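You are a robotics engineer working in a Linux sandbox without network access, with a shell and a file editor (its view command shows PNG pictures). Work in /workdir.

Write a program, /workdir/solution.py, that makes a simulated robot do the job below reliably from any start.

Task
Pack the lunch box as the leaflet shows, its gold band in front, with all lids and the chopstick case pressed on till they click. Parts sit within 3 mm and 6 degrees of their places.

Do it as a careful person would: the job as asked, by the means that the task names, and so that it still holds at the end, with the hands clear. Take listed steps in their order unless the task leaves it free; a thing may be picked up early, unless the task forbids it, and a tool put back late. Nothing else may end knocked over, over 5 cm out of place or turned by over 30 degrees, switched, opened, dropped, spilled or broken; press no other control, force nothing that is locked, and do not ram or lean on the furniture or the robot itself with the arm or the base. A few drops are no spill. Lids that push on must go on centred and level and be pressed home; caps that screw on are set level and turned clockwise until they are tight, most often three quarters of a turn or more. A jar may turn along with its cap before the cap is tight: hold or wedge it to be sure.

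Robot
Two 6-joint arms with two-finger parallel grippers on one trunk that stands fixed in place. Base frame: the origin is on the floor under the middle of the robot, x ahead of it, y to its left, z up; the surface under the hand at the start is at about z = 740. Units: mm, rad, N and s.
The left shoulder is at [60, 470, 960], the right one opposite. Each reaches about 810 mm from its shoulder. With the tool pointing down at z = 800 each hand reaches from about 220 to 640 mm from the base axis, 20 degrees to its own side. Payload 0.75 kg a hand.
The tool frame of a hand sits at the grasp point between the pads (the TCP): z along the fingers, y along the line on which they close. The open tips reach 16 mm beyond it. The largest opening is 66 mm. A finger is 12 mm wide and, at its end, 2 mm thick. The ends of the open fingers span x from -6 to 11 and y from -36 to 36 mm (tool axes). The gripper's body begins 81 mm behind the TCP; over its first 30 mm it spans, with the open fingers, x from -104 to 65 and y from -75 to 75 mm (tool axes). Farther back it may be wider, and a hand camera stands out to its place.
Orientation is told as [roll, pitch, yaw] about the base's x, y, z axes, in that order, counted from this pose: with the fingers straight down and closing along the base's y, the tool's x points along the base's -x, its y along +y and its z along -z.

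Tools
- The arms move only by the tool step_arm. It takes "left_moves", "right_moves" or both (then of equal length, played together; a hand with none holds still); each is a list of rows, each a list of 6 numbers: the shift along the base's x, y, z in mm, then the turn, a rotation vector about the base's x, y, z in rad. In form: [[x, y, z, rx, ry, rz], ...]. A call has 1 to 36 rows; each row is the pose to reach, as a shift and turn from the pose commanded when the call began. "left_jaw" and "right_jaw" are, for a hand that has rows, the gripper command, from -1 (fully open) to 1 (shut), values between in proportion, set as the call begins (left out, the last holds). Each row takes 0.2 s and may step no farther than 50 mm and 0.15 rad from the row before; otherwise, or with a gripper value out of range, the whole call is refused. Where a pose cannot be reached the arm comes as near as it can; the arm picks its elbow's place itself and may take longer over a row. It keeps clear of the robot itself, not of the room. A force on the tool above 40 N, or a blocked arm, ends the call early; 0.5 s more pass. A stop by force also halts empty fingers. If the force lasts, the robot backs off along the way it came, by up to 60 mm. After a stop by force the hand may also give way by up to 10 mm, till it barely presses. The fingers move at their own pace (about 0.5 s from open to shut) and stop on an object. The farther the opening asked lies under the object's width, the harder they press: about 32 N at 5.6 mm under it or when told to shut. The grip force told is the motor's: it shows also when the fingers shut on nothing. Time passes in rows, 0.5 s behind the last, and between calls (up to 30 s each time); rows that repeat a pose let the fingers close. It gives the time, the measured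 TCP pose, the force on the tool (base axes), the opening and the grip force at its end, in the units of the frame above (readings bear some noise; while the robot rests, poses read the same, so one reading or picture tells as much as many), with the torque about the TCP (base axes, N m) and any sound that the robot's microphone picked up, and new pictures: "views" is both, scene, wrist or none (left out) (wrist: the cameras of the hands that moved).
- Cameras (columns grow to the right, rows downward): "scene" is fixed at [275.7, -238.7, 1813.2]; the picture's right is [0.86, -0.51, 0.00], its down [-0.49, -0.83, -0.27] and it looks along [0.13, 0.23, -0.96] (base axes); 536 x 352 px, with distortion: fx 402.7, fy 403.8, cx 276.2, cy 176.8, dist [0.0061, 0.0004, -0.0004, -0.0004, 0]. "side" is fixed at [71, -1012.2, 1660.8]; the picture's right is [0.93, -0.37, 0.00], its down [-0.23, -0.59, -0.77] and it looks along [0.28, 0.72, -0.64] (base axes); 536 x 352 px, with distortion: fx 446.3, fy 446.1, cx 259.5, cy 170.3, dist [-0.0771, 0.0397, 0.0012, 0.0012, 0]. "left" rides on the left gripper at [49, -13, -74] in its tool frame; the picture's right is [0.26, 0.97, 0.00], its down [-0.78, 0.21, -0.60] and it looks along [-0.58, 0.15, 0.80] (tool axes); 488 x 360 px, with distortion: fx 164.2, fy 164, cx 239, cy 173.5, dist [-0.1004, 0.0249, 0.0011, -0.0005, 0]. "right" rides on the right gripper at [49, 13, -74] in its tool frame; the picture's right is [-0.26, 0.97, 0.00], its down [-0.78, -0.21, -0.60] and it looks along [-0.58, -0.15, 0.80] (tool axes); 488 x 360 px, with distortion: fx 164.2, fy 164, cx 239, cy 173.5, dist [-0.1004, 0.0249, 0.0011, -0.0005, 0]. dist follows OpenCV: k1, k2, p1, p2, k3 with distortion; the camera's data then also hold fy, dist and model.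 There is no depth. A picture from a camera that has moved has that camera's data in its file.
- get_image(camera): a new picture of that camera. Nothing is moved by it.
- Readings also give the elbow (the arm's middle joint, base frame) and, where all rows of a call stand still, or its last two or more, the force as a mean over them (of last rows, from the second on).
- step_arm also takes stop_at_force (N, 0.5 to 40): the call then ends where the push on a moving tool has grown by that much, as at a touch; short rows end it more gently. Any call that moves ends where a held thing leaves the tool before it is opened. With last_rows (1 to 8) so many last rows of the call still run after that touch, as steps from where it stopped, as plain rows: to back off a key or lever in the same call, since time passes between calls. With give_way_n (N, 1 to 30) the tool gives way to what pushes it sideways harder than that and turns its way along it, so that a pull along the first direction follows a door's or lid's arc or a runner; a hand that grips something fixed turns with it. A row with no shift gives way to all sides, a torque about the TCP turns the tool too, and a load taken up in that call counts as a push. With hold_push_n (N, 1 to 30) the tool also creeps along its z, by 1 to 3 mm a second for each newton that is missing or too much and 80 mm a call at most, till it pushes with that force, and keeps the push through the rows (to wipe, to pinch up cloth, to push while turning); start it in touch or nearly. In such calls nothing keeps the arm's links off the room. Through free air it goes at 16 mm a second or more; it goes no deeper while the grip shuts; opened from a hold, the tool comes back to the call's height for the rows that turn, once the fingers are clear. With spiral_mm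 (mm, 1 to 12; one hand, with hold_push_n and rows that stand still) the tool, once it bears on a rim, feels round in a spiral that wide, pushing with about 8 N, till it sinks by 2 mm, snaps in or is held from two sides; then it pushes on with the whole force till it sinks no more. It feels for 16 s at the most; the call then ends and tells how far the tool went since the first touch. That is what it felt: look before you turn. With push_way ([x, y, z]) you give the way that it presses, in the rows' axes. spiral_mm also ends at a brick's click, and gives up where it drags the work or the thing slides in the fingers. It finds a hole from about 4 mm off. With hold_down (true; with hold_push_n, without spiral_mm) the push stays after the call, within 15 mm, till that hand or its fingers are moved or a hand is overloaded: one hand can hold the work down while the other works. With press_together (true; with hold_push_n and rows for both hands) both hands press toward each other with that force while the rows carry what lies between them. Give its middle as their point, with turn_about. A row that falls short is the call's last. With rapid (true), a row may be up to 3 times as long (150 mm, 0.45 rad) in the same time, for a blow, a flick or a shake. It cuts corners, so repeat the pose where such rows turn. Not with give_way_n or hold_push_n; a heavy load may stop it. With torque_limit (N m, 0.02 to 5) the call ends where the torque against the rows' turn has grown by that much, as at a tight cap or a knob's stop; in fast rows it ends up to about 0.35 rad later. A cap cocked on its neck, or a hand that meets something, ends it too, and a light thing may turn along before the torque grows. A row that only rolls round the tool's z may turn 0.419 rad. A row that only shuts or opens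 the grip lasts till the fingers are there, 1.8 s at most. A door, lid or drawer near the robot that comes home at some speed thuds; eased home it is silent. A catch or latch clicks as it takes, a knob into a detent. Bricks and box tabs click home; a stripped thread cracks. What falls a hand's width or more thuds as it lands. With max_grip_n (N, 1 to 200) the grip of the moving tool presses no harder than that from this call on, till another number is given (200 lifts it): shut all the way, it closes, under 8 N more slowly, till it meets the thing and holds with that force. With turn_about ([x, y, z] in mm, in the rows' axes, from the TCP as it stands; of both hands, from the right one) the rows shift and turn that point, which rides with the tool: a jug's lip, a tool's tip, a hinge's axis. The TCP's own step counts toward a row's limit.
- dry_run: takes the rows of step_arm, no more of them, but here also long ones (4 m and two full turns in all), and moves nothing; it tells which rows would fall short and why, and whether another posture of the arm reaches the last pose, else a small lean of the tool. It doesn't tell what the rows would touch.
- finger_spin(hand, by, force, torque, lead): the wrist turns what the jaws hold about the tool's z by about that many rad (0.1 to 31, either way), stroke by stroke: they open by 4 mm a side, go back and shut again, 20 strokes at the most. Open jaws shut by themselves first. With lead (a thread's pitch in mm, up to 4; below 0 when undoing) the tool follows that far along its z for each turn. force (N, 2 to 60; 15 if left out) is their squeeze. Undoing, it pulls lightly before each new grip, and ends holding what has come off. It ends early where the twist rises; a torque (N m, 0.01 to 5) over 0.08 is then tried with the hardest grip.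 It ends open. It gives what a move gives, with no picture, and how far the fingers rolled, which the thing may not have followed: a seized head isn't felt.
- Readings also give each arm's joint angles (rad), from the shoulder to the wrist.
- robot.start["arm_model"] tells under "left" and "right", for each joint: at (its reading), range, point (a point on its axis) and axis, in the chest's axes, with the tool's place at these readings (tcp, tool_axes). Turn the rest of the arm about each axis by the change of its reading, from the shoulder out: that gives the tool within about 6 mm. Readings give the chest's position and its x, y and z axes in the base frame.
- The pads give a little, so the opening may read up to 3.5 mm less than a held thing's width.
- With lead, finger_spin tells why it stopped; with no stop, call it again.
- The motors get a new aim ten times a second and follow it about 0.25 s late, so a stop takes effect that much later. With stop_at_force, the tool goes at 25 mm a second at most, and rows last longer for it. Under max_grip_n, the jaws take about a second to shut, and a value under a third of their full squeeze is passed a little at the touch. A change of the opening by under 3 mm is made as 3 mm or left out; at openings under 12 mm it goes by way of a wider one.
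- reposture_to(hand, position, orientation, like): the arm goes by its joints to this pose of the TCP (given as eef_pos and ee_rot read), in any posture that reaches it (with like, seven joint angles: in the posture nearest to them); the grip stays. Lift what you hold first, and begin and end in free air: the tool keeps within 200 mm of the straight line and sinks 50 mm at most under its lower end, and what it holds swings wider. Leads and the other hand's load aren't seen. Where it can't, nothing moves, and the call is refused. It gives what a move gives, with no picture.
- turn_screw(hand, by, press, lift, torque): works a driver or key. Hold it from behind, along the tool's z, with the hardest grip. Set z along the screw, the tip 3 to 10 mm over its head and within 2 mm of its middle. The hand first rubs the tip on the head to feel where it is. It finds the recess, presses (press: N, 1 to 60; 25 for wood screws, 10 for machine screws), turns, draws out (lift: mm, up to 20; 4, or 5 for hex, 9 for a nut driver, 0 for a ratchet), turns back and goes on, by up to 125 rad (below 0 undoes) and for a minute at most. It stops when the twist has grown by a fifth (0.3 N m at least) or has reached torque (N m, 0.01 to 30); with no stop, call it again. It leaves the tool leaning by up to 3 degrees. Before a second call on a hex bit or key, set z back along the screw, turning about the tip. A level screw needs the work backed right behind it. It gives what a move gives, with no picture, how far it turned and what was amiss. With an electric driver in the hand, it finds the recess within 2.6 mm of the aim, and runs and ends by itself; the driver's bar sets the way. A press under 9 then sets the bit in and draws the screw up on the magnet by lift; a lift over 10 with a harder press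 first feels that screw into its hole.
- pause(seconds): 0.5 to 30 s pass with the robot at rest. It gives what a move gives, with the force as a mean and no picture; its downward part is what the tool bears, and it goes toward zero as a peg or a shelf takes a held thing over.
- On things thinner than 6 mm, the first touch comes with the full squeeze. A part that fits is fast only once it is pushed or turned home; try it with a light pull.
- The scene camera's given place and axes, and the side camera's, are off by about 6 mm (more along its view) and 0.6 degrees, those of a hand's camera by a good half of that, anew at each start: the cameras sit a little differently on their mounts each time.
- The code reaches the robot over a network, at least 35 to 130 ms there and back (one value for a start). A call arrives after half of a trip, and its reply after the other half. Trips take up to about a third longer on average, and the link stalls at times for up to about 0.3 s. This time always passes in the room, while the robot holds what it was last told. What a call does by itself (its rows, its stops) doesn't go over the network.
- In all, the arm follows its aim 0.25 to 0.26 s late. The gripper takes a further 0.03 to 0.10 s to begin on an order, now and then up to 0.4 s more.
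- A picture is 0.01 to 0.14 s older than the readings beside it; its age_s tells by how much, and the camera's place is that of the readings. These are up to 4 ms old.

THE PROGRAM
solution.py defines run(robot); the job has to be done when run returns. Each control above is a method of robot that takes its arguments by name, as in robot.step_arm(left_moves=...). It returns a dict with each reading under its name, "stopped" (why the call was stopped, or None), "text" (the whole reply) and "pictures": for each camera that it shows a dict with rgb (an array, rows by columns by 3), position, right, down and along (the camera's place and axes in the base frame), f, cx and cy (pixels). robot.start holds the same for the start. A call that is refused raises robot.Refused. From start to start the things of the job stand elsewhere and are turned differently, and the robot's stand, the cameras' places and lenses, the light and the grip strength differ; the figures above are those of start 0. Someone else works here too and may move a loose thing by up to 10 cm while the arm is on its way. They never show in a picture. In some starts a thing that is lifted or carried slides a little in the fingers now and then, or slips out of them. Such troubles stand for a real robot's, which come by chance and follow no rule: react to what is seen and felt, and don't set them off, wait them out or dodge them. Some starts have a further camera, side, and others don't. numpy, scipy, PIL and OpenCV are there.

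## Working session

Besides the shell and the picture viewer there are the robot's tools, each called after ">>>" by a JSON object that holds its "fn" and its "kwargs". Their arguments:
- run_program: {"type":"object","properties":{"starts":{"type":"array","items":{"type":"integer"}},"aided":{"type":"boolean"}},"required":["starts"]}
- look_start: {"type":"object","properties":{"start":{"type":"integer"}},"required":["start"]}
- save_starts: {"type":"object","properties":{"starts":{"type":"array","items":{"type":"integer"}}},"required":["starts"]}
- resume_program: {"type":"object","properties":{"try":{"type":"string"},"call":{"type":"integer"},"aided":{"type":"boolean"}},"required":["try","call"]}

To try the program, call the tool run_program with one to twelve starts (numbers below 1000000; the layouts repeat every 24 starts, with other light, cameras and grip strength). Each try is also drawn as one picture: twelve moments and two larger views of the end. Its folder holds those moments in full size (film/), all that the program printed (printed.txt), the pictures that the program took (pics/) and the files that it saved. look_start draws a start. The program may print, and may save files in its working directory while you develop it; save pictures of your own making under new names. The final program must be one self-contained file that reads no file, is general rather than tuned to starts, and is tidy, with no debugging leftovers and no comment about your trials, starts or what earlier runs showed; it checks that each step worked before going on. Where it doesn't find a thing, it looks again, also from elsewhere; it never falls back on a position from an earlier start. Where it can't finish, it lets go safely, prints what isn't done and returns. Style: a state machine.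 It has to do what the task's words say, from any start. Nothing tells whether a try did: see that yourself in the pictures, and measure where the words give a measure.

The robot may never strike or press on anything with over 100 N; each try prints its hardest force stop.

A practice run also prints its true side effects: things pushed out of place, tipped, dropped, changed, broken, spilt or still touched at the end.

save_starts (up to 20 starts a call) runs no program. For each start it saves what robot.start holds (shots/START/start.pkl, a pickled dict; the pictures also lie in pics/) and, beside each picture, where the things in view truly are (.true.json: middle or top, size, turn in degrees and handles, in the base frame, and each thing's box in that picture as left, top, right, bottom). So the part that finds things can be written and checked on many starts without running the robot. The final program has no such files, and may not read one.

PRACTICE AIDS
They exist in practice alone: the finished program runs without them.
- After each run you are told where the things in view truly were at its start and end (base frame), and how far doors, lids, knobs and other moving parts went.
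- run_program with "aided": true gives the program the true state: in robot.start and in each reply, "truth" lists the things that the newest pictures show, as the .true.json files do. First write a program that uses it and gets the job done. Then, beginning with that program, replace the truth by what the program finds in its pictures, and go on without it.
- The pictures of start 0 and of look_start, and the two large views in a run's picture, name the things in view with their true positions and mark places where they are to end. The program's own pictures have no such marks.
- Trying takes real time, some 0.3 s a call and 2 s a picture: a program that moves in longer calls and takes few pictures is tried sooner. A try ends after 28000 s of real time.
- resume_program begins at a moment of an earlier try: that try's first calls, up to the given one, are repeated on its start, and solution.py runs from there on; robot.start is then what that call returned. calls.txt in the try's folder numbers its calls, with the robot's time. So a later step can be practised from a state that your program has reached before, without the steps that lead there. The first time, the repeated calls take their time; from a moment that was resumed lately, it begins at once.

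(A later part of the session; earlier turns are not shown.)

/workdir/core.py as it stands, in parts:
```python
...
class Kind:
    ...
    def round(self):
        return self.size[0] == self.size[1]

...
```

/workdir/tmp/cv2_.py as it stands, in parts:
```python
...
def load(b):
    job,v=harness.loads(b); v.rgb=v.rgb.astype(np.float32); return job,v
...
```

```bash
cd /workdir; cat src/i_job.py | sed -n 430,890p
```

```text
        self.find_box()
        parts = [part for part in self.scene.parts[:-2] if part.kind is not CUP and part.flaw is None]
        seen = self.see_contents(parts, [self.look_across(arm) for arm in self.nearest_first(self.scene.box[0])])
        for part in parts:
            part.packed = part in seen and self.flaw(part, 2.0 + 0.15 * self.reviews) is None
            say('REVIEW', part.kind.name, compose(inverse(self.scene.place_of(part)), part.pose)[0], part.packed) #dbg
        return self.next_step

    def choose_transfer(self):
        """Plan the next move of the part in work; tells whether there is one."""
        part, scene = self.part, self.scene
        plan, direct = plan_route(scene, self.arms, part, [scene.place_of(part)] if self.box_ready else parking(scene, part))
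        if plan.arm is not None:
            self.adopt(plan, direct and self.box_ready)
        return plan.arm is not None

    def adopt(self, plan, final):
        """Make this the move of the part in work, tied to what it starts from and to what it ends on."""
        part, scene = self.part, self.scene
        self.plan, self.goal_checked, plan.final = plan, False, final
        if final and part.astray is None and self.is_all_but_there():
            plan.base = part
        elif final:
            plan.base = None if part.clicked else part.base
        elif beyond(plan.goal[0], scene.lid.pose, BOX_LID.size) < 0:
            plan.base = scene.lid
        self.lie = compose(inverse(part.pose), plan.start)
        self.seat = compose(inverse(plan.base.pose if plan.base else scene.box), plan.goal)
        say('  short', plan.base is part, distance(plan.start, plan.goal), swivel(plan.start, plan.goal)) #dbg
        say('plan', plan.arm.side, round(plan.effort, 1), apply(plan.grip, PAD), np.round(np.degrees(np.arccos(-plan.grip[1][2, 2]))), plan.final) #dbg

    def is_all_but_there(self):
        """Whether the part in work needs no more than a small shift, which is then reckoned from the part itself."""
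        part, plan = self.part, self.plan
        square = (part.kind.edible or part.kind is CASE) and swivel(plan.start, plan.goal) < 0.15
        return (square or part.kind is CUP or part.clicked) and distance(plan.start, plan.goal) < 9 and plan.start[1][2, 2] > 0.999

    def approach(self):
        """Plan how to take the part, look over it and its neighbours, and measure it from above that grip."""
        part = self.part
        if part.astray is not None:
            return self.search_fallen
        part.tries += 1
        if part.tries > 12:
            raise Failed(f"the {part.kind.name} does not get to its place")
        if not self.choose_transfer():
            if not self.box_ready or distance(self.scene.box, self.station) < 15:
                raise Failed(f"no hand can bring the {part.kind.name} to its place")
            self.box_ready, self.slides = False, 0
            return self.clear_way
        arm = self.plan.arm
        if not self.scene.is_in_box(part):
            view = self.look_over(arm, part.pose[0], 230.0, back=30.0 + 50.0 * (part.overlooked % 3))
            if not self.see_start(view, 4.0):
                return self.search_part
            if part.kind.round and not self.see_neighbours(view):
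                return self.approach
        if part.kind.edible and not part.skins:
            view = self.look_close(arm, part)
            if not self.see_start(view, 2.0):
                return self.search_part
            part.skins = skin_of(part.kind, view, part.pose),
        self.use(arm)
        travel(arm, self.above(compose(self.start, self.plan.grip), room=20.0))
        return self.take if self.see_start(arm.look(), 3.0 if part.kind.round else 1.5, least=0.45) else self.search_part

    def search_part(self):
        """Look for the part in work, and first for the box if it was last seen in or on that."""
        part = self.part
        if part.astray is None and part is not self.scene.lid and beyond(part.pose[0], self.scene.box, BOX) < 0:
            self.find_box()
        return self.next_step if part.astray is None and self.find_part(part) else self.search_fallen

    def take(self):
        """Measure the part once more from just above it, grip it and lift it."""
        part, plan, arm = self.part, self.plan, self.arm
        kind, tool = part.kind, compose(self.start, plan.grip)
        solids = self.scene.solids([part, part.base] if part.clicked else [part])
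        rise = next(h for h in np.arange(kind.size[2] - kind.pinch[1] + 16, 200, 3)
                    if clearance(apply(raised(tool, h), hand_points(OPEN)), solids) > 3)
        arm.move(raised(tool, rise), pace=20)
        view = arm.look()
        if not self.see_start(view, 1.5, least=0.45):
            return self.search_part
        if kind.edible:
            part.skins = part.skins[0], skin_of(kind, view, part.pose)
        tool = compose(self.start, plan.grip)
        opening = opening_for(tool, plan.width, solids)
        arm.grip(opening)
        arm.settle(raised(tool, rise), within=1.2)
        if clearance(apply(tool, hand_points(opening)), solids) > 0:
            arm.move(raised(tool, 0.7), pace=8)
        else:
            arm.sink(rise, 10.0, step=3.0)
        if arm.pose[0][2] > tool[0][2] + 8:
            self.let_go(opening)
            return self.search_part if plan.base is part or part.clicked else self.rescue(part.pose)
        arm.nudge(tool, PAD, within=1.0, tries=2)
        self.taken = self.close_on(plan, self.start, kind.squeeze)
        if not self.taken:
            self.let_go(opening)
            return self.search_part
        if plan.base is part:
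            return self.shift
        arm.move(raised(tool, 20), pace=7)
        arm.move(self.above(tool, plan.grip), pace=20)
        return self.carry

    def shift(self):
        """Get ready for a small shift.  A food is lifted just clear, and seen for how it has turned in the grip."""
        plan, arm = self.plan, self.arm
        if self.part.kind.edible:
            grip = plan.grip
            arm.move(raised(arm.pose_at(arm.aim), 6), pace=3)
            self.see_held(arm.look())
            plan.grip = compose(flat_pose(0, 0, 0, yaw_of(compose(plan.grip, inverse(grip)))), grip)
        return self.set_on if self.part.kind is CASE else self.ease_in

    def vantage(self):
        """Where the hand first looks at its goal from: over it, or aside so that the held part does not hide its base."""
        plan = self.plan
        hover = self.above(compose(self.goal, plan.grip), plan.grip, 45.0)
        spots = [(np.r_[(plan.base.pose[0] - hover[1] @ [x, y, 0])[:2], hover[0][2] - lower], hover[1])
                 for lower, x, y in itertools.product((0, 20), (30, 70, 0), (-60, 60, -40 * plan.arm.sign)) if plan.base]
        return next((spot for spot in spots if plan.arm.margin(spot) > 5), hover)

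    def carry(self):
        """Bring the part over its goal, and measure both: first from afar, then from close by."""
        plan, arm = self.plan, self.plan.arm
        if plan.onward:
            return self.hand_over
        if plan.base is self.part:
            return self.put_back
        self.use(arm)
        low = self.above(compose(self.goal, plan.grip), plan.grip)
        travel(arm, low, low[0][2], pace=25)
        arm.move(self.vantage(), pace=20)
        for spread in (4.0, 1.2):
            view = arm.look()
            if not self.holding():
                return self.recover
            self.see_held(view)
            if not self.see_goal(view, spread) and not self.goal_checked:
                return self.search_goal
            self.goal_checked = True
            hover = self.above(compose(self.goal, plan.grip), plan.grip, 7.0)
            travel(arm, hover, arm.pose[0][2], pace=15)
            arm.settle(hover, self.held_point, tries=1 if spread > 2 else 4)
        say('over', difference(compose(arm.pose, inverse(plan.grip)), compose(hover, inverse(plan.grip))) * [1, 1, 1, 100, 100, 100]) #dbg
        if self.part.kind.slots:
            return self.slot_in
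        return self.set_on if self.part.kind.snaps and plan.final and not self.part.clicked else self.set_down

    def search_goal(self):
        """Look with the free hand whether what the held part is to go in or on has been moved."""
        scene = self.scene
        box, lid = scene.box, scene.lid.pose
        if self.plan.base is scene.lid:
            if not self.find_part(scene.lid):
                raise Failed("the box lid is not found again")
            scene.put(scene.lid, lid if distance(scene.lid.pose, lid) < 5 else scene.lid.pose)
        else:
            self.find_box()
            scene.move_box(box if distance(scene.box, box) < 5 else scene.box)
        self.goal_checked = True
        return self.carry if strain(self.plan.arm, compose(self.goal, self.plan.grip)) < np.inf else self.put_back

    def put_back(self):
        """Stand the held part where it was taken from."""
        plan, arm = self.plan, self.plan.arm
        tool = compose(self.start, plan.grip)
        self.use(arm)
        travel(arm, self.above(tool, plan.grip))
        arm.settle(self.above(tool, plan.grip), self.held_point)
        arm.move(raised(tool, 12), pace=7)
        arm.sink(12, 5.0)
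        self.let_go(self.part.kind.pinch[0] + 8)
        return self.next_step

    def try_again(self):
        """Lift a part that has met something on its way down."""
        self.part.tries += 1
        self.arm.move(self.above(self.arm.pose, self.plan.grip), pace=8)
        if self.part.tries > 12:
            raise Failed(f"the {self.part.kind.name} does not go in")
        if self.part.tries % 3:
            return self.carry
        return self.put_back if self.part.kind.round else self.search_goal

    def ease_over(self, tries=6):
        """Bring the held part sideways right over its goal.  A cup or its lid keeps whatever yaw it has."""
        arm, goal = self.arm, self.goal
        if self.part.kind in (CUP, CUP_LID):
            goal = goal[0], compose(arm.pose, inverse(self.plan.grip))[1]
        arm.nudge(compose(goal, self.plan.grip), self.held_point, tries=tries)

    def short_of_goal(self):
        """How far the held part still is above its goal."""
        return apply(self.arm.pose, self.held_point)[2] - self.goal[0][2]

    def slot_in(self):
        """Dip one end of a divider into the box and lead it to the wall; then level it and rock it in between the ribs."""
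        part, plan, arm, goal = self.part, self.plan, self.arm, self.goal
        size, grip = part.kind.size[0], plan.grip

        def held(end, rise, inset, height):
            corner, tilt = np.array([end * size / 2, 0, 0]), rot_y(end * rise / size)
            return compose(compose(goal, (corner - tilt @ corner + [-end * inset, 0, height], tilt)), grip)
        nearer = np.sign(apply(inverse(goal), arm.shoulder)[0])
        end = max((nearer, -nearer), key=lambda end: min(arm.margin(held(end, 20, 4, 45)), 5))
        corner = apply(inverse(grip), [end * size / 2, 0, 0])
        arm.move(held(end, 20, 4, 58), pace=10)
        arm.settle(held(end, 20, 4, 58), corner, within=1.0)
        arm.move(held(end, 20, 4, 45), pace=5)
        arm.nudge(held(end, 20, -3.5, 45), corner, within=1.0, tries=3)
        arm.move(held(end, 0, -3.0, 47), pace=4)
        arm.nudge(held(end, 0, -2.0, 47), self.held_point, within=1.0, tries=3, lever=size / 2)
        arm.rock_down(self.short_of_goal() - 29, self.held_point, goal[0], 3 * goal[1][:, 1])
        self.see_held(arm.look())
        if length(difference(plan.grip, grip)[3:]) > 0.05 or not self.holding():
            return self.recover
        if self.short_of_goal() < 36:
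            arm.sink(self.short_of_goal() + 3, 8.0, step=4.0)
        say('down', difference(compose(arm.pose, inverse(plan.grip)), self.goal) * [1, 1, 1, 100, 100, 100], arm.push) #dbg
        if self.short_of_goal() > 6:
            return self.try_again
        part.pose = goal
        arm.move(arm.pose)
        self.let_go(14)
        return self.inspect

    def set_down(self):
        self.arm.move(raised(compose(self.goal, self.plan.grip), 3.5 if self.plan.final else 1.2), pace=7)
        return self.ease_in

    def ease_in(self):
        """Ease the held part sideways into its place, and let go."""
        part, goal = self.part, self.goal
        if self.plan.final:
            self.ease_over()
        say('down', difference(compose(self.arm.pose, inverse(self.plan.grip)), goal) * [1, 1, 1, 100, 100, 100], self.arm.push) #dbg
        self.scene.put(part, flat_pose(*goal[0], yaw_of(compose(self.arm.pose, inverse(self.plan.grip)))))
        self.let_go(part.kind.pinch[0] + (4 if self.scene.is_in_box(part) else 12))
        return self.inspect

    def set_on(self):
        """Lower a lid or the case till it bears on its seat, and press it home where the grip is firm enough."""
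        part, plan, arm = self.part, self.plan, self.arm
        arm.move(raised(compose(self.goal, plan.grip), 9 if part.kind is CUP_LID else 11), pace=7)
        self.ease_over()
        steady = self.held_point, self.goal[0]
        arm.sink(self.short_of_goal() + (part.kind is not CUP_LID), 5.0, steady=steady)
        say('down', difference(compose(arm.pose, inverse(plan.grip)), self.goal) * [1, 1, 1, 100, 100, 100], arm.push) #dbg
        if self.short_of_goal() > (8 if part.kind is CASE else 5) and not arm.clicked:
            return self.try_again
        if part.kind is CUP_LID:
            part.base.pose = self.scene.place_of(part.base)
            self.ease_over(tries=3)
        elif not arm.clicked:
            arm.sink(self.short_of_goal() + 4, MOST_PUSH, steady=steady)
            say('pressed', difference(compose(arm.pose, inverse(plan.grip)), self.goal) * [1, 1, 1, 100, 100, 100], arm.push) #dbg
            arm.move(arm.pose)
        return self.release

    def release(self):
        part = self.part
        part.pose = raised(self.goal, part.kind.proud)
        self.let_go(part.kind.pinch[0] + 4)
        return self.inspect if self.note_click() and part.packed else self.press

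    def note_click(self):
        """Tells whether the part in work has just clicked home.  The box's lid and the case are then there for good."""
        part = self.part
        if not self.arm.clicked or not part.kind.snaps or part.clicked:
            return False
        part.pose, part.clicked, part.packed = raised(part.pose, -part.kind.proud), True, not part.kind.round
        return True

    def press(self):
        """Press on the middle of a lid or the case with the shut fingers, till it clicks."""
        part, arm = self.part, self.arm
        if not self.see_part(part, arm.look(), 2.0, least=0.45):
            return self.search_part
        tool = compose(self.goal, self.plan.grip)[1]
        top = apply(part.pose, (CASE_SEAT if part.kind is BOX_LID else part.kind.size[2]) * UP)
        tool = top - tool @ TIP, tool
        arm.grip(0, rows=4)
        arm.move(raised(tool, 22), pace=15)
        arm.settle(raised(tool, 22))
        arm.move(raised(tool, 6), pace=6)
        arm.nudge(tool, TIP, within=0.8)
        arm.clicked = False
        arm.sink(10, 5.0, steady=(TIP, top))
        say('contact', difference(arm.pose, tool)[:3], arm.push) #dbg
        if arm.pose[0][2] - tool[0][2] < 3 and not arm.clicked:
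            arm.sink(part.kind.proud + 6, 18.0 if part.clicked else MOST_PUSH, steady=(TIP, top))
        say('pressed', difference(arm.pose, tool)[:3], arm.push) #dbg
        arm.move(raised(arm.pose, 12), pace=5)
        arm.move(self.above(tool, room=25.0))
        arm.grip(OPEN)
        self.note_click()
        return self.inspect

    def inspect(self):
        """Measure the part where it has been put; it counts as packed only if that is its place."""
        part, scene = self.part, self.scene
        if part is scene.lid or not self.plan.final:
            seen = self.see_part(part, self.arm.look(), least=0.5)
        elif part.kind is CASE:
            view = self.look_across(self.arm)
            seen = self.see_part(scene.lid, view) and self.see_part(part, view)
        else:
            seen = self.see_contents([part], [self.arm.look(), self.look_across(self.arm)])
        if not seen and not part.packed:
            return self.search_part
        if self.plan.final:
            part.flaw = self.flaw(part, min(1.35 + 0.1 * part.tries, 2.4))
            say('PLACED', part.kind.name, compose(inverse(scene.place_of(part)), part.pose)[0], round(np.degrees(swivel(part.pose, scene.place_of(part))), 1), part.clicked, part.flaw) #dbg
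            part.packed = part.flaw is None or part.tries >= 9 or part.packed
        return self.next_step

    # ---- states: a part that has fallen

    def search_fallen(self):
        """Find a part that has gone astray.  If it stands, it is packed as ever; else plan how to set it right."""
        part, scene = self.part, self.scene
        pose, home = self.find_fallen(part), part.pose
        ground = scene.ground(part, pose[0])
        if pose[1][2, 2] > 0.995 and abs(pose[0][2] - ground) < 4:
            part.pose, part.astray = flat_pose(*pose[0][:2], ground, yaw_of(pose)), None
            view = self.look_close(self.arm, part) if part.kind.round else self.look_over(self.arm, pose[0], 230.0)
            if self.see_part(part, view) and self.choose_transfer():
                return self.next_step
        part.pose = home
        return self.rescue(pose)

    def rescue(self, pose):
        """Plan to take the part in work from this pose by any grip: a long one to its place, a small one to a free spot."""
        part, scene = self.part, self.scene
        part.astray, part.rescues = pose[0], part.rescues + 1
        free = parking(scene, part) + [part.pose] * (distance(part.pose, pose) > 12)
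        plan = plan_rescue(self.arms, part, pose, free if part.kind.round else [scene.place_of(part)], scene.solids([part]))
        if plan.arm is None or part.rescues > 6:
            raise Failed(f"no hand can take the {part.kind.name} as it lies")
        self.adopt(plan, not part.kind.round)
        return self.pick_up

    def pick_up(self):
        """Take the part in work as it lies, feeling the way down along the fingers."""
        part, plan, arm = self.part, self.plan, self.plan.arm
        solids, tool = self.scene.solids([part]), compose(plan.start, plan.grip)
        opening, top = opening_for(raised(tool, 6), plan.width, solids), apply(plan.start, BODIES[part.kind])[:, 2].max()
        hands = ((way, apply(backed(tool, way), hand_points(OPEN))) for way in np.arange(20.0, 300.0, 3.0))
        way = next(way for way, hand in hands if hand[:, 2].min() > top + 4 and clearance(hand, solids) > 3)
        self.use(arm)
        travel(arm, raised(backed(tool, way), 30), 930.0)
        arm.settle(backed(tool, way), within=2.0)
        pose = refit_body(part.kind, arm.look(), plan.start, 2.5, 0.03)
        tool = compose(pose, plan.grip)
        arm.grip(opening)
        arm.settle(backed(tool, way), within=1.2)
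        arm.sink(way - 8, 7.0, 4.0, way=tool[1][:, 2])
        arm.nudge(tool, PAD, within=1.0, tries=3, axes=tool[1])
        arm.sink(min((tool[0] - arm.pose[0]) @ tool[1][:, 2] + 1, 14), 5.0, way=tool[1][:, 2])
        self.taken = length(tool[0] - arm.pose[0]) < 9 and self.close_on(plan, pose, part.kind.squeeze)
        if not self.taken:
            arm.grip(opening)
            arm.move(backed(tool, way), pace=8)
            arm.grip(OPEN)
            return self.search_fallen
        arm.move(raised(tool, 20), pace=7)
        arm.move(raised(tool, max(self.above(tool, plan.grip)[0][2] - tool[0][2], 25.0)), pace=15)
        part.astray = (plan.onward or plan).goal[0] if part.kind.round else None
        return self.carry

    def hand_over(self):
        """Pass the held part to the other hand in the air, and bring both hands back to pointing down."""
        give, take = self.plan, self.plan.onward
        take.arm.grip(OPEN)
        for hand in (give, take):
            travel(hand.arm, hub_pose(hand.arm), 930.0, pace=25)
        for hand in (give, take):
            hand.arm.swing(aside(hand.arm, compose(give.goal, hand.grip)))
        with contextlib.suppress(Stopped):
            self.meet(give, take)
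        passed = take.arm.shut and take.holds
        if passed:
            self.adopt(take, give.final)
        else:
            take.grip = backed(take.grip, -2.0)
        empty, self.arm = give if passed else take, self.plan.arm
        tool = compose(give.goal, empty.grip)
        empty.arm.grip(min(empty.width + 20, OPEN), rows=4)
        empty.arm.move(backed(tool, 70.0), aside(empty.arm, tool), pace=10)
        empty.arm.grip(OPEN)
        for arm in (empty.arm, self.arm):
            arm.swing(hub_pose(arm))
        return self.carry if passed else self.recover

    def meet(self, give, take):
        """The one hand holds the part out; the other measures it, and shuts on it.

        From so near and straight on, the outline of a round part tells neither its distance nor its tilt.
        """
        kind, taker = self.part.kind, take.arm
        give.arm.reach(compose(give.goal, give.grip), PAD)
        pose = compose(give.arm.pose, inverse(give.grip))
        for way, across, turned in ((70.0, 5.0, 0.15), (35.0, 2.0, 0.06)):
            spread = (np.array([across, across, 0.1]), 0.01) if kind.round else (across, turned)
            taker.reach(backed(compose(pose, take.grip), way), PAD)
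            pose = refit_body(kind, taker.look(), pose, *spread)
        taker.grip(min(take.width + 20, OPEN))
        taker.reach(compose(pose, take.grip), PAD)
        self.close_on(take, pose, kind.squeeze)

    # ---- states: when things go wrong, and the end

    def recover(self):
        """After a stop: go on with the part if it is still in the hand, else look for it."""
        part, arm = self.part, self.arm
        self.stops += 1
        if self.stops > 12 or self.scene is None:
            raise Failed("a hand keeps running into something")
        if self.holding() and arm is self.plan.arm:
            return self.release if arm.clicked and part.kind.snaps else self.try_again
        if self.taken and arm is self.plan.arm:
            self.taken, part.astray = False, None if part.clicked else arm.pose[0]
        elif arm.shut and arm.width > 0.7:
            arm.grip(18, rows=4)
        if part and self.plan and arm is self.plan.arm:
            self.note_click()
        arm.move(raised(arm.pose, max(self.above(arm.pose, room=25.0)[0][2] - arm.pose[0][2], 10.0)), pace=12)
        arm.grip(OPEN)
        arm.restart()
        if self.holding():
            return self.carry
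        if part is not self.scene.lid:
            self.find_box()
        return self.search_part if part else self.next_step

    def finish(self):
        """Put back what a hand still holds, draw the hands clear, and tell what is not done."""
        with contextlib.suppress(Stopped, self.robot.Refused):
            if self.holding():
                self.put_back()
        for arm in self.arms:
            with contextlib.suppress(Stopped, self.robot.Refused):
                if arm.shut:
                    arm.grip(arm.width + 12)
                travel(arm, rest_pose(arm))
        for part in self.scene.parts if self.scene else leaflet():
            if part.flaw or not part.packed:
                print(f"Not done: the {part.kind.name} {part.flaw or 'is not packed'}.")


def run(robot):
    Job(robot).run()
```

```bash
cd /workdir; cat src/g_plan.py; cat tmp/vw.py
```

```text
# ---------------------------------------------------------------- planning

PAD = np.array([2.5, 0.0, 12.0])                    # where the pads meet a part, tool axes
LEANS = np.radians([0, 5, -5, 10, -10, 15, -15, 20, -20, 25, 30, 35])
ASKEW = 12.0                                        # the effort of holding a food otherwise than square
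TRAY_SHIFT = 34.0                                   # how far the tray may be drawn aside
HOVER = 75.0                                        # the most that a hand rises straight above a grip


def finger_points():
    rows = [(2.5 + x * (5.5 + 0.33 * d), y * min(2 + 0.4 * d, 27), 16 - d)
            for d in np.r_[0:48:3, 48:90:10] for x in np.linspace(-1, 1, 3 + d // 7) for y in (0, 0.5, 1)]
    return np.array(rows)


FINGER = finger_points()
PALM = np.array([(x, y, -81.0) for x in np.linspace(-104, 65, 12) for y in np.linspace(-75, 75, 11)]
                + [(x, y, -62.0) for x in (35, 50, 65) for y in (-30, -15, 0, 15, 30)])


def hand_points(width):
    """Points on the fingers and on the gripper's body, tool axes."""
    finger = FINGER + [0, width / 2, 0]
    return np.vstack([finger, finger * [1, -1, 1], PALM])


def pinching(point, yaw, lean):
    """The tool's pose with the pads at this point."""
    tool = hand_turn(yaw, lean)
    return np.array(point, float) - tool @ PAD, tool


def grips(kind):
    """(effort, the tool's pose in the part's frame) for each way to hold a part, the easiest first."""
    offsets = {LONG_DIVIDER: (20, 35, 50, 65, 80, 95), SHORT_DIVIDER: (20, 30, 40, 50, 60)}.get(kind, (0,))
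    yaws = (0.0,) if kind in (CUP, CUP_LID) else (0.0, np.pi)
    found = [((lean / 0.2) ** 2 + (offset / 40) ** 2, pinching((side * offset, 0, kind.pinch[1]), yaw, lean))
             for offset in offsets for side in ((1, -1) if offset else (1,)) for yaw in yaws for lean in LEANS]
    if kind.edible:
        found += [(ASKEW + (lean / 0.2) ** 2, pinching((0, 0, kind.pinch[1]), yaw, lean))
                  for yaw in np.radians(np.arange(15, 360, 15)) for lean in (0.0, 0.25)]
    return sorted(found, key=lambda option: option[0])


def alike(kind, pose, tilted):
    """(effort, pose) for the poses in which a part may be taken to lie; tilted ones right themselves in the grip."""
    if kind in (CUP, CUP_LID):
        return [(0.0, (pose[0], rot_z(yaw))) for yaw in np.radians(np.arange(0, 360, 15))]
    if not tilted:
        return [(0.0, compose(pose, flat_pose(0, 0, 0, yaw))) for yaw in ((0,) if kind.round else (0, np.pi))]
    pivot = kind.pinch[1] * UP
    return [((tilt / 0.05) ** 2, compose(pose, (pivot - turn([tilt, 0, 0]) @ pivot, turn([tilt, 0, 0]))))
            for tilt in np.radians([0, 4, -4, 8, -8, 12, -12, 16, -16, 20, -20])]


def strain(arm, pose):
    """How hard a pose is on the arm, coming from above."""
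    margin = min(arm.margin(pose), arm.margin(raised(pose, HOVER)))
    return np.inf if margin < 1 else 20 / (margin + 4) + 0.2 * arm.joints(pose)[5] ** 2


def easiest(arm, grip, poses, solids, width, room, least=-1.5):
    """The least effort, and its part pose, with which the hand has this grip on one of the poses.

    At this opening the fingers should have room mm of clearance, and must have least.
    """
    best, points = (np.inf, None), apply(grip, hand_points(width))
    for effort, pose in sorted(((e + strain(arm, compose(p, grip)), p) for e, p in poses), key=lambda option: option[0]):
        if effort >= best[0]:
            break
        gap = clearance(apply(pose, points), solids)
        effort += 4 * max(0.0, 1 - gap / room) ** 2
        if gap > least and effort < best[0]:
            best = effort, pose
    return best


@dataclass
class Transfer:
    """How one hand takes a part and where it puts it; grip is the tool's pose in the part's frame."""
    effort: float = np.inf
    arm: Arm = None
    grip: tuple = None
    start: tuple = None
    goal: tuple = None
    final: bool = False         # whether the goal is the part's place, and not a stop on the way
    base: Part = None           # the part from which the goal is reckoned, if not from the box
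    width: float = 0.0          # of the part between the pads
    onward: "Transfer" = None   # of the other hand, if that takes the part over at the goal, in the air

    @property
    def holds(self):
        """Whether the fingers stand as wide apart as the part would keep them."""
        return 0.7 * self.width - 1.5 < self.arm.width < self.width + 6


def opening_for(tool, width, solids):
    """The widest opening round a part of this width at which a hand in this pose keeps clear of the solids."""
    openings = [min(width + more, OPEN) for more in (20, 14, 9, 6)]
    return next((wide for wide in openings if clearance(apply(tool, hand_points(wide)), solids) > 3), width + 4)


def plan_transfer(arms, kind, start, goal, solids):
    best = Transfer()
    starts, goals = alike(kind, start, True), alike(kind, goal, False)
    for (effort, grip), arm in itertools.product(grips(kind), arms):
        if effort >= best.effort:
            break
        putting, end = easiest(arm, grip, goals, solids, kind.pinch[0], 4.0)
        if effort + putting < best.effort:
            taking, begin = easiest(arm, grip, starts, solids, kind.pinch[0], 8.0)
            if effort + putting + taking < best.effort:
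                best = Transfer(effort + putting + taking, arm, grip, begin, end, width=kind.pinch[0])
    return best


def parking(scene, part):
    """Free places to stand a small part for a while: on the box's lid or the tray, and in the box once that is divided."""
    spots = []
    if (part.kind in (CUP, CUP_LID) or part.astray is not None) and not scene.lid.packed:
        spots += [compose(scene.lid.pose, flat_pose(x, y, LID_TOP)) for x in (-86, -29, 29, 86) for y in (-56, 56)]
    if part.kind.edible or part.astray is not None:
        spots += [compose(scene.tray, flat_pose(x, y, 4.0)) for x in (-68, 0, 68) for y in (-40, 40)]
    if part.kind.round and scene.of(SHORT_DIVIDER)[0].packed:
        spots += [compose(scene.box, other.place) for other in scene.of(RICE, CUP) if other is not part]
    others = [other for other in scene.parts if other not in (part, scene.lid)]
    return [spot for spot in spots if distance(spot, part.pose) > 12
            and all(beyond(spot[0], other.pose, other.kind.size, other.kind.round) > 26 for other in others)]


def plan_route(scene, arms, part, goals):
    """The first transfer on the easiest way to one of the goals: straight there, or by way of a parking place.

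    Gives the transfer, and whether it ends at a goal.
    """
    solids = scene.solids(without=[part, part.base] if part.clicked else [part])

    def onward(start):
        return min((plan_transfer(arms, part.kind, start, goal, solids) for goal in goals), key=lambda t: t.effort)
    direct = onward(part.pose)
    best = direct.effort, direct, True
    for spot in parking(scene, part) if direct.effort > 16 else ():
        first = plan_transfer(arms, part.kind, part.pose, spot, solids)
        if first.effort + 8 < best[0]:
            best = min(best, (first.effort + 8 + onward(spot).effort, first, False), key=lambda option: option[0])
    return best[1:]


def box_room(scene, box):
    """How far the box in this pose keeps from the things that stay where they are."""
    edge = footprint(box, BOX)
    fixed = [(scene.tray, TRAY), (scene.holder, HOLDER)] + [(part.pose, part.kind.size) for part in scene.of(BOX_LID, CASE)]
    return min(min(beyond(edge, pose, size).min(), beyond(footprint(pose, size), box, BOX).min()) for pose, size in fixed)


def plan_station(scene, arms):
    """The effort and the pose in which the box, band in front, is easiest to pack.

    That is near the table's edge, and as near the tray as it can be; it is to do even if the box falls a little short.
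    """
    options, home = [(np.inf, None)], scene.box
    for turned in np.radians([0, -6, -12, -18, -24]):
        x = max(scene.edge + BOX[1] / 2 - 6, 298.0) + 25 * abs(turned)
        boxes = (flat_pose(x, y, TABLE, turned - np.pi / 2) for y in np.arange(30.0, -260.0, -3.0))
        box = next((box for box in boxes if box_room(scene, box) > 14
                    and arms[1].margin(compose(box, pinching((0, 0, 70), 0, 0))) > 20), None)
        if box is not None:
            scene.move_box((box[0] + [3, -5, 0], box[1]))
            walls = scene.solids(without=scene.parts)
            efforts = [plan_transfer(arms, part.kind, part.pose, scene.place_of(part), walls).effort
                       for part in scene.parts[:8]]
            say('station', box[0], np.degrees(turned), np.round(efforts, 1)) #dbg
            options.append((sum(efforts[:2]) + 0.3 * np.minimum(efforts[2:], 20).sum() + (turned / 0.15) ** 2, box))
            scene.move_box(home)
    return min(options, key=lambda option: option[0])


def tray_is_in_the_way(scene, arms):
    """Whether the box would be much easier to pack with the tray drawn aside."""
    effort = plan_station(scene, arms)[0]
    scene.slide_tray(TRAY_SHIFT)
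    easier = plan_station(scene, arms)[0] + 15 < effort
    scene.slide_tray(-TRAY_SHIFT)
    return easier


def between(a, b):
    """Poses from a to b, about 10 mm apart at the box's corners."""
    step = difference(b, a)
    count = int((length(step[:3]) + 140 * length(step[3:])) / 10) + 1
    return [nudged(a, step * (i + 1) / count) for i in range(count)]


def plan_slide(scene, station):
    """The poses through which the box slides to its station, straight or by way of a turning place."""
    def worth(path):
        back = footprint(scene.box, BOX)[:, 0].max() + 4
        room = min(min(box_room(scene, box), 14 + back - footprint(box, BOX)[:, 0].max()) for box in path[1::2] + path[-1:])
        return min(room, 12.0) - 0.05 * len(path)
    paths = [between(scene.box, station)]
    if worth(paths[0]) < 8:
        for dx, dy, share in itertools.product((0, 40, 80), (20, -15, -50), (0.0, 0.5)):
            middle = flat_pose(*station[0] + [dx, dy, 0], yaw_of(scene.box) + share * wrap(yaw_of(station) - yaw_of(scene.box)))
            paths.append(between(scene.box, middle) + between(middle, station))
            paths.append(between(scene.box, middle) + between(middle, (middle[0], station[1]))
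                         + between((middle[0], station[1]), station))
    return max(paths, key=worth)


def plan_drag(scene, arms, path):
    """The hand and its grip on a wall that take the box farthest along a path, and how many poses far."""
    best = (np.inf, None, None, 0)
    solids = scene.solids(walls=False)
    for side, offset, flip, lean, arm in itertools.product(range(4), (-55, -28, 28, 55), (0, np.pi), (0, 0.25, 0.5), arms):
        wall = flat_pose(0, 0, 0, side * np.pi / 2)
        grip = compose(wall, pinching((offset, (BOX[1 - side % 2] - WALL) / 2, BOX[2] - 14), flip, lean))
        tools = [compose(box, grip) for box in [scene.box] + path]
        if strain(arm, tools[0]) < np.inf:
            rolls = np.array([arm.joints(tool)[5] for tool in tools])
            count = len(list(itertools.takewhile(lambda tool: strain(arm, tool) < np.inf, tools[1:])))
            count = min([count] + list(np.flatnonzero(abs(np.diff(rolls)) > 1)))
            effort = 100 * (1 - count / len(path)) + (lean / 0.3) ** 2 + strain(arm, tools[0]) + strain(arm, tools[count])
            effort += np.mean([abs(np.cross(a[0] - b[0], b[1] @ grip[0])[2]) / 150 for a, b in zip(path[1:], path)] or [0])
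            if count and effort < best[0] and all(clearance(apply(tool, hand_points(16)), solids) > 3 for tool in tools[:count + 1:3]):
                best = effort, arm, grip, count
    return best[1:]
"vw.py RUN first last x y z [r k]: crops of the views in a span of calls"
from fl import *
import glob
run=glob.glob('/workdir/runs/'+sys.argv[1]+'*')[0].split('/')[-1]; a,b=map(int,sys.argv[2:4]); c=np.array(sys.argv[4:7],float)
r,k=(map(int,sys.argv[7:9]) if len(sys.argv)>7 else (40,3))
L,X=log_of(run); base=X.get('base',0)
calls=[i+base for i,e in enumerate(L) if a<=i+base<=b and e[0]=='get_image' and e[1]['camera']!='scene']
ims=[crop(view_at(run,n),c,r,k) for n in calls]; print(calls)
n=max(1,1500//(2*r*k)); ims+=[ims[0]*0]*(-len(ims)%n)
save(np.vstack([np.hstack(ims[i:i+n]) for i in range(0,len(ims),n)]),'a')
```

```bash
cd /workdir/tmp; cat > tr.py <<'E'
"tr.py RUN name... : when the true pose of things changed"
import sys,pickle,glob,numpy as np
sys.path.insert(0,'/workdir')
run=glob.glob('/workdir/runs/'+sys.argv[1]+'*')[0]
L=pickle.load(open(run+'/log.pkl','rb')); last={}
for i,(n,k,r) in enumerate(L):
    for t in r.get('truth') or []:
        if t['name'] in sys.argv[2:]:
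            p=np.r_[t.get('middle',t.get('top')),t.get('turn_deg',t.get('turned',t.get('turn',0)))]
            if t['name'] not in last or abs(p-last[t['name']]).max()>1.5:
                print(i,round(r.get('time_s',0)),t['name'],p.round(0),{k:v for k,v in t.items() if 'tilt' in k}); last[t['name']]=p
E
python -c "
import pickle
L=pickle.load(open('../runs/049_start214/log.pkl','rb')); print(L[0][2]['truth'][0])"; python tr.py 049_start214 'lunch box' 'short divider' | head -60; grep -v "KEY" ../runs/049_start214/dbg.txt | cut -c1-170 | sed -n '330,400p' | grep -v "nudge\|fits\|skin"
```

```text
{'name': 'lunch box', 'centre': [562.0, -126.0, 767.0], 'size': [228.0, 173.0, 54.0], 'yaw': -94.0, 'tilt': 0, 'foot_top_z': [740.0, 794.0]}
[526 980s] STATE next_step croquette
[526 980s] STATE approach croquette
[526 980s]   short False 109.7097004609092 0.006694692218617959
[526 980s] plan right 23.7 [ 0.   0.  13.5] 0.0 True
[530 993s] box right [ 0.3  2.   0.3 -0.2] 0.94 33 24.1
[530 993s] part croquette right [ 0.3 -0.5  0.1 -0. ] 1.0 56
[530 993s] STATE take croquette
[533 996s] box right [-0.1  0.2  0.2  0.2] 0.75 21 26.7
[533 996s] part croquette right [-0.3 -0.4  0.2  0. ] 1.0 56
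[537 1003s]   sink 3.0 [ 0.4  0.1 -1.9] [-5.3, -8.0, 5.1] 45.8
[538 1004s]   sink 6.0 [ 0.7  0.2 -2. ] [4.1, 3.9, 9.8] 46.1
[539 1005s]   sink 9.0 [ 0.7  0.2 -2. ] [0.3, -0.9, 10.6] 46.1
[540 1006s]   sink 12.0 [ 0.8  0.2 -2.2] [-0.2, -2.0, 13.9] 46.1
[544 1013s]   short False 235.4390950350682 0.752248901800483
[544 1013s] plan left 6.9 [ 0.  0. 13.] 0.0 False
[544 1013s] STATE pick_up croquette
[549 1026s]   refit [ 5.  -1.5 -0.8  0.1  0.1 -0. ] 0.73 41
[555 1038s]   sink 4.0 [-0.6 -2.4  7.6] [-1.0, -3.7, 20.2] 45.2
[556 1039s]   sink 5.0 [-0.6 -2.1  7.4] [-1.0, -2.1, 21.6] 45.5
[557 1040s]   sink 6.0 [-0.5 -1.9  7.2] [1.9, -6.7, 23.8] 45.5
[558 1041s]   sink 7.0 [-0.7 -1.8  6.7] [5.2, -12.9, 25.5] 45.2
[559 1042s]   sink 8.0 [-0.6 -1.7  6.6] [4.9, -12.1, 27.8] 45.2
[563 1046s]   sink 1.0 [ 1.1 -6.  14.2] [2.7, -7.1, 21.5] 45.8
[564 1047s]   sink 2.0 [ 1.1 -5.  14.2] [4.8, -13.0, 21.0] 45.8
[565 1048s]   sink 3.0 [ 1.3 -4.7 13.9] [8.6, -18.4, 24.4] 45.8
[566 1049s]   sink 4.0 [ 1.4 -4.4 13.4] [9.2, -20.1, 26.2] 45.8
[569 1054s] STATE search_fallen croquette
[588 1082s]   level 0.87 0.87
[588 1082s] fallen? 0.87 (array([340.5, -14.1, 744.1]), array([ 0., -0.,  1.]))
[606 1109s]   level 0.82 0.84
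[606 1109s] FALLEN croquette 0.82 (array([340.2, -13.9, 744. ]), 0)
[609 1115s] part croquette right [-0.1 -0.3  0.1  0. ] 1.0 56
[609 1115s]   short False 104.39436724183723 0.018252318980599203
[609 1115s] plan right 8.3 [ 0.   0.  13.5] 0.0 True
[609 1115s] STATE next_step croquette
[609 1115s] STATE approach croquette
[609 1115s]   short False 104.39436724183723 0.018252318980599203
[609 1115s] plan right 8.3 [ 0.   0.  13.5] 0.0 True
[612 1120s] box right [ 4.4  1.8  0.3 -1.9] 0.91 30 11.8
[612 1120s] part croquette right [-6.1 -2.6  0.1  0. ] 1.0 56
[612 1120s] STATE take croquette
[615 1123s] box right [-0.1  0.1  0.1 -0.2] 0.93 28 12.2
[615 1123s] part croquette right [ 0.1 -0.   0.1  0. ] 1.0 56
[621 1134s]   sink 3.0 [2.  1.3 3.2] [-0.5, -2.5, 15.3] 46.4
[622 1135s]   sink 6.0 [1.6 1.6 2.9] [1.7, 0.6, 16.2] 46.4
[623 1136s]   sink 9.0 [1.6 1.6 2.3] [5.6, 6.3, 19.5] 46.4
[624 1137s]   sink 12.0 [1.6 1.6 1.9] [6.6, 8.3, 21.0] 46.4
[625 1138s]   sink 13.0 [1.5 1.6 1.6] [5.4, 7.4, 19.7] 46.4
[626 1140s]   sink 16.0 [ 1.4  1.3 -0.1] [-2.4, -5.4, 20.2] 46.7
[627 1140s]   sink 17.0 [ 1.5  1.3 -0.1] [-2.5, -4.7, 23.2] 46.4
[628 1142s]   sink 18.0 [ 1.5  1.3 -0.2] [2.3, 3.7, 23.0] 46.4
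[629 1143s]   sink 19.0 [ 1.6  1.3 -0.2] [3.9, 2.6, 25.3] 46.4
[633 1149s]   short False 231.83105188055325 0.767612155166153
[633 1149s] plan left 7.2 [ 0.   0.  15.5] 0.0 False
[633 1149s] STATE pick_up croquette
[640 1167s]   refit [-1.9 -2.4  0.4  0.1  0.1  0. ] 0.82 46
[646 1178s]   sink 4.0 [ 2.3  2.7 -3.1] [-5.6, 9.1, 9.1] 46.1AttributeError: 'NoneType' object has no attribute 'rint'

The above exception was the direct cause of the following exception:

Traceback (most recent call last):
  File "/workdir/tmp/tr.py", line 11, in <module>
    print(i,round(r.get('time_s',0)),t['name'],p.round(0),{k:v for k,v in t.items() if 'tilt' in k}); last[t['name']]=p
                                               ~~~~~~~^^^
TypeError: loop of ufunc does not support argument 0 of type NoneType which has no callable rint method
```

```bash
cd /workdir/tmp; sed -i "s/p=np.r_\[.*/p=np.r_[t['centre'],t['yaw'],t['tilt']]/; s/,{k:v for k,v in t.items() if 'tilt' in k}//" tr.py; python tr.py 049_start214 'lunch box' 'short divider' | head -60
```

```text
0 0 lunch box [ 562. -126.  767.  -94.    0.]
0 0 short divider [583. 132. 767. -80.   0.]
254 496 lunch box [387. -97. 767. -96.   0.]
255 497 lunch box [380. -95. 767. -96.   0.]
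322 613 lunch box [381. -91. 767. -96.   0.]
361 672 short divider [582. 133. 786. -79.   0.]
362 674 short divider [582. 133. 822. -79.   0.]
363 679 lunch box [ 317. -199.  767.  -97.    0.]
363 679 short divider [371. -88. 797.  -5.  22.]
364 681 short divider [371. -91. 838.  -5.  22.]
367 686 short divider [296. 404. 952.   0.  41.]
371 695 short divider [294. 404. 951.   0.  41.]
372 700 short divider [581. 132. 823. -79.   4.]
373 703 short divider [584. 135. 823. -79.   4.]
374 705 short divider [582. 135. 822. -79.   4.]
375 708 short divider [581. 136. 775. -79.   5.]
377 710 short divider [581. 137. 773. -79.   4.]
401 747 short divider [583. 136. 772. -79.   4.]
402 749 short divider [584. 135. 796. -80.   3.]
403 750 short divider [580. 137. 828. -80.   4.]
404 755 short divider [ 291. -168.  825.  -98.    4.]
405 757 short divider [ 291. -167.  861.  -98.    4.]
408 761 short divider [ 292. -166.  828.  -97.    3.]
409 763 short divider [ 290. -166.  825.  -98.    3.]
412 766 short divider [ 291. -164.  827.  -98.    2.]
413 768 short divider [ 293. -165.  829.  -98.    2.]
414 770 short divider [ 292. -166.  826.  -98.    2.]
415 773 short divider [ 293. -166.  831.  -98.    2.]
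416 775 short divider [ 292. -167.  838.  -98.    5.]
417 777 short divider [ 292. -169.  843.  -98.    5.]
418 779 short divider [ 293. -166.  839.  -98.    5.]
419 781 short divider [ 293. -166.  826.  -98.    5.]
420 782 short divider [ 293. -163.  823.  -98.    4.]
423 788 short divider [ 291. -161.  816.  -98.    2.]
424 788 short divider [ 292. -163.  817.  -98.    2.]
425 790 short divider [ 293. -165.  818.  -98.    1.]
426 792 short divider [ 294. -166.  815.  -98.    1.]
428 797 short divider [ 289. -167.  805.  -98.    3.]
429 799 lunch box [ 317. -197.  767.  -97.    0.]
429 799 short divider [ 287. -165.  798.  -98.    3.]
432 802 short divider [ 288. -165.  796.  -98.    3.]
433 802 short divider [ 289. -165.  793.  -98.    3.]
434 804 short divider [ 290. -165.  789.  -98.    3.]
435 805 short divider [ 291. -165.  786.  -98.    3.]
436 806 short divider [ 291. -165.  783.  -98.    3.]
437 807 short divider [ 291. -166.  779.  -98.    3.]
438 808 short divider [ 291. -165.  775.  -98.    3.]
439 809 short divider [ 291. -165.  771.  -98.    3.]
441 812 short divider [ 290. -164.  767.  -98.    0.]
461 860 lunch box [ 316. -194.  767.  -98.    0.]
461 860 short divider [ 290. -162.  767.  -99.    0.]
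462 864 lunch box [ 327. -163.  767. -123.    0.]
462 864 short divider [ 316. -124.  767. -123.    0.]
463 868 lunch box [ 350. -159.  767. -145.    0.]
463 868 short divider [ 354. -118.  767. -145.    0.]
464 870 lunch box [ 353. -156.  767. -151.    0.]
464 870 short divider [ 362. -116.  767. -151.    0.]
465 872 lunch box [ 355. -157.  767. -152.    0.]
465 872 short divider [ 370. -128.  764. -150.   37.]
480 902 lunch box [ 379. -102.  767. -100.    0.]
```

```bash
cd /workdir; cat src/d_box.py | sed -n 1,110p; cat tmp/fl.py
```

```text
# ---------------------------------------------------------------- the box, and calibration against it

BOX = np.array([228.0, 173.0, 54.0])                # its frame: on the table, x to the right, the band at -y
FILLET = 1.5                                        # radius of its edges
BLEED = 0.0023                                      # angle by which bright things spill over dark ones
WALL = 4.0                                          # thickness of its walls and floor
WORK_LOW, WORK_HIGH = np.array([130.0, -640.0]), np.array([820.0, 520.0])
GAZE = np.array([-0.15, 0.0, 1.0])                  # tool axes: toward the middle of what the fingers leave free


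def box_outline(eye):
    """The rounded rim where it borders on what lies behind, but for the stretch over the gold band."""
    outline = block_outline(BOX * [-0.5, -0.5, 0], BOX * [0.5, 0.5, 1], eye, feet=False)
    if abs(eye[1]) > BOX[1] / 2 - 15:
        outline = outline[(outline[:, 2, 1] * eye[1] <= 0) | (abs(outline[:, 0, 0]) > 68)]
    points, along, out = np.moveaxis(outline, 1, 0)
    normals = np.cross(along, points - eye)
    normals /= np.linalg.norm(normals, axis=1, keepdims=True) * np.sign((normals * out).sum(1, keepdims=True))
    outline[:, 0] += FILLET * (normals - out) - BLEED * np.linalg.norm(points - eye, axis=1, keepdims=True) * normals
    return outline


def blackness(view):
    grey = -view.darkness()
    return np.clip((np.percentile(grey[view.hidden == 0], 80) * 0.62 - grey) / 0.25, 0, 1).astype(np.float32)


def search_box(view, low=WORK_LOW + [100, 150], high=WORK_HIGH):
    """Where the view roughly shows the box, by its black walls: the floor may shine."""
    walls = cv2.dilate(blackness(view), np.ones((5, 5)))
    found = search([view], lambda view: walls, BOX[:2], TABLE + BOX[2] / 2, low, high, hollow=True)
    if found and found[0][0] > 0.45:
        return flat_pose(*found[0][1][0][:2], TABLE, yaw_of(found[0][1]))
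    return None


def fit_box(view, pose, spread, reaches=(8, 4, 2.5)):
    """Fit the rim wherever something bright lies beside it."""
    black = blackness(view)
    if reaches[0] > 8:
        pose = fit_outline([Sight(view, cv2.GaussianBlur(black, (0, 0), 1), box_outline)], pose, spread, reaches[:-2],
                           roughness=1.0).pose
        reaches = reaches[-2:]
    hidden = np.maximum(view.hidden, cv2.erode(black, np.ones((7, 7))) > 0)
    return fit_outline([Sight(view, view.darkness(), box_outline, hidden)], pose, spread, reaches, roughness=0.3)


def aimed(arm, eye, target, yaw):
    """The tool pose that puts the camera at eye and has it gaze at target, the camera's side toward yaw."""
    tool = hand_turn(yaw)
    gaze, wanted = tool @ GAZE / length(GAZE), (target - eye) / length(target - eye)
    axis = np.cross(gaze, wanted)
    tool = turn(axis / (length(axis) + 1e-9) * np.arccos(np.clip(gaze @ wanted, -1, 1))) @ tool
    return eye - tool @ arm.mount[0], tool


def view_pose(arm, target, height, back=0.0, aside=0.0, roll=0.0):
    """A pose for looking at target from this height over the table, shifted till it is in reach."""
    toward = np.r_[arm.shoulder[:2] - target[:2], 0.0]
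    toward /= length(toward)
    shifts = itertools.product(np.arange(-150.0, 500.0, 10.0), (0.0, 20.0, -20.0, 40.0, -40.0, 80.0, -80.0))
    for along, across in sorted(shifts, key=lambda shift: np.hypot(shift[0], 2 * shift[1])):
        eye = np.r_[target[:2], TABLE + height] + (back + along) * toward + (aside + across) * np.cross(UP, toward)
        pose = aimed(arm, eye, target, np.arctan2(toward[1], toward[0]) + roll)
        if arm.margin(pose) > 10:
            return pose
    return rest_pose(arm)


def calibrate(arms, mounts, sightings, box):
    """Fit the arms' joint offsets, their cameras' mounts and the box's place to (view, fit) pairs of the box."""
    terms = []
    for view, fit in sightings:
        slack = view.arm.jacobian(view.q, apply(inverse(view.tool), fit.pose[0])) * [1, 1, 1, 2.5, 1.5, 2.5] * 1e-3
        weight = fit.information @ np.linalg.inv(np.eye(6) + slack @ slack.T @ fit.information)
        values, vectors = np.linalg.eigh((weight + weight.T) / 2)
        terms.append((view.arm, view.q, compose(inverse(view.camera), fit.pose),
                      (vectors * np.sqrt(np.maximum(values, 0))).T))
    spread = np.array([5, 5, 4, 0.003, 0.003, 0.012,                # the shoulder's pose
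                       0, 0.008, 0.01, 0.06, 0.06, 0.06,            # the joints' offsets
                       0.4, 0.3, 0.5, 0.003, 0.003, 0.002])         # the camera's mount, about the fingertips

    def install(x):
        for arm, mount, part in zip(arms, mounts, x[:-3].reshape(len(arms), -1) * spread):
            arm.base = nudged((arm.shoulder, np.eye(3)), part[:6])
            arm.offset = part[6:12]
            arm.mount = compose(nudged((TIP, np.eye(3)), part[12:]), (mount[0] - TIP, mount[1]))
        return nudged(box, np.array([x[-3], x[-2], 0, 0, 0, x[-1] / 100]))

    def misses(x):
        place = install(x)
        errors = [root @ difference(compose(compose(arm.pose_at(q), arm.mount), seen), place)
                  for arm, q, seen, root in terms]
        return np.concatenate([e / (1 + e @ e / 12) ** 0.35 for e in errors] + [x[:-3]])

    return install(least_squares(misses, np.zeros(len(arms) * len(spread) + 3), x_scale="jac", max_nfev=25).x)


def rest_pose(arm):
    return np.array([270.0, 400.0 * arm.sign, 1010.0]), hand_turn(np.pi)


def hub_pose(arm):
    """Where a hand has room to turn its wrist over, with a long part in it."""
    return np.array([330.0, 250.0 * arm.sign, 980.0]), hand_turn(np.pi)


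def travel(arm, pose, height=900.0, pace=40.0):
    """Go to a pose with the tool at least at this height on the way, round what is out of reach."""
    if arm.pose[1][2, 2] > -0.4 or abs(arm.q[3]) > 1.7:
from rep import *
def falls(run):
    L,X=log_of(run)
    for F in X['falls']:
        job=harness.loads(F['job']); yield F,job,[view_at(run,c,job) for c in F['calls']]
def crop(v,c,r=45,k=2,pts=()):
    im=draw(v,pts,k,mask=False); u=(v.project(np.array(c,float)[None])[0]*k).astype(int); R=r*k
    im=cv2.copyMakeBorder(im,R,R,R,R,cv2.BORDER_CONSTANT); u=np.clip(u,0,[488*k,360*k])
    return im[u[1]:u[1]+2*R,u[0]:u[0]+2*R].copy()
if __name__=='__main__':
    rows=[]; sel=[int(a) for a in sys.argv[2:]]
    for F,job,V in falls(sys.argv[1]):
        if sel and F['i'] not in sel: continue
        r=np.hstack([crop(v,F['truth']['centre'],40,2) for v in V]); cv2.putText(r,f"{F['i']} t{F['truth']['tilt']}",(2,14),0,.5,(255,255,0)); rows.append(r)
    save(np.vstack(rows),'a')
def cached(names=None):
    import glob
    for f in sorted(glob.glob('/workdir/tmp/falls/*.pkl')):
        for n,(F,P) in enumerate(pickle.load(open(f,'rb'))):
            job=harness.loads(F['job']); part=job.scene.parts[F['i']]
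            if names and not any(part.kind.name.startswith(x) for x in names) or F['truth']['centre'][2]<700: continue
            V=[]
            for r,pics in P:
                (h,p),=pics.items(); a=job.arms[h=='right']; a.read(r); V.append(C.View(p,a))
            F['id']=f[19:22]+'/'+f[28:-4]+'.'+str(n)
            yield F,job,part,V
```

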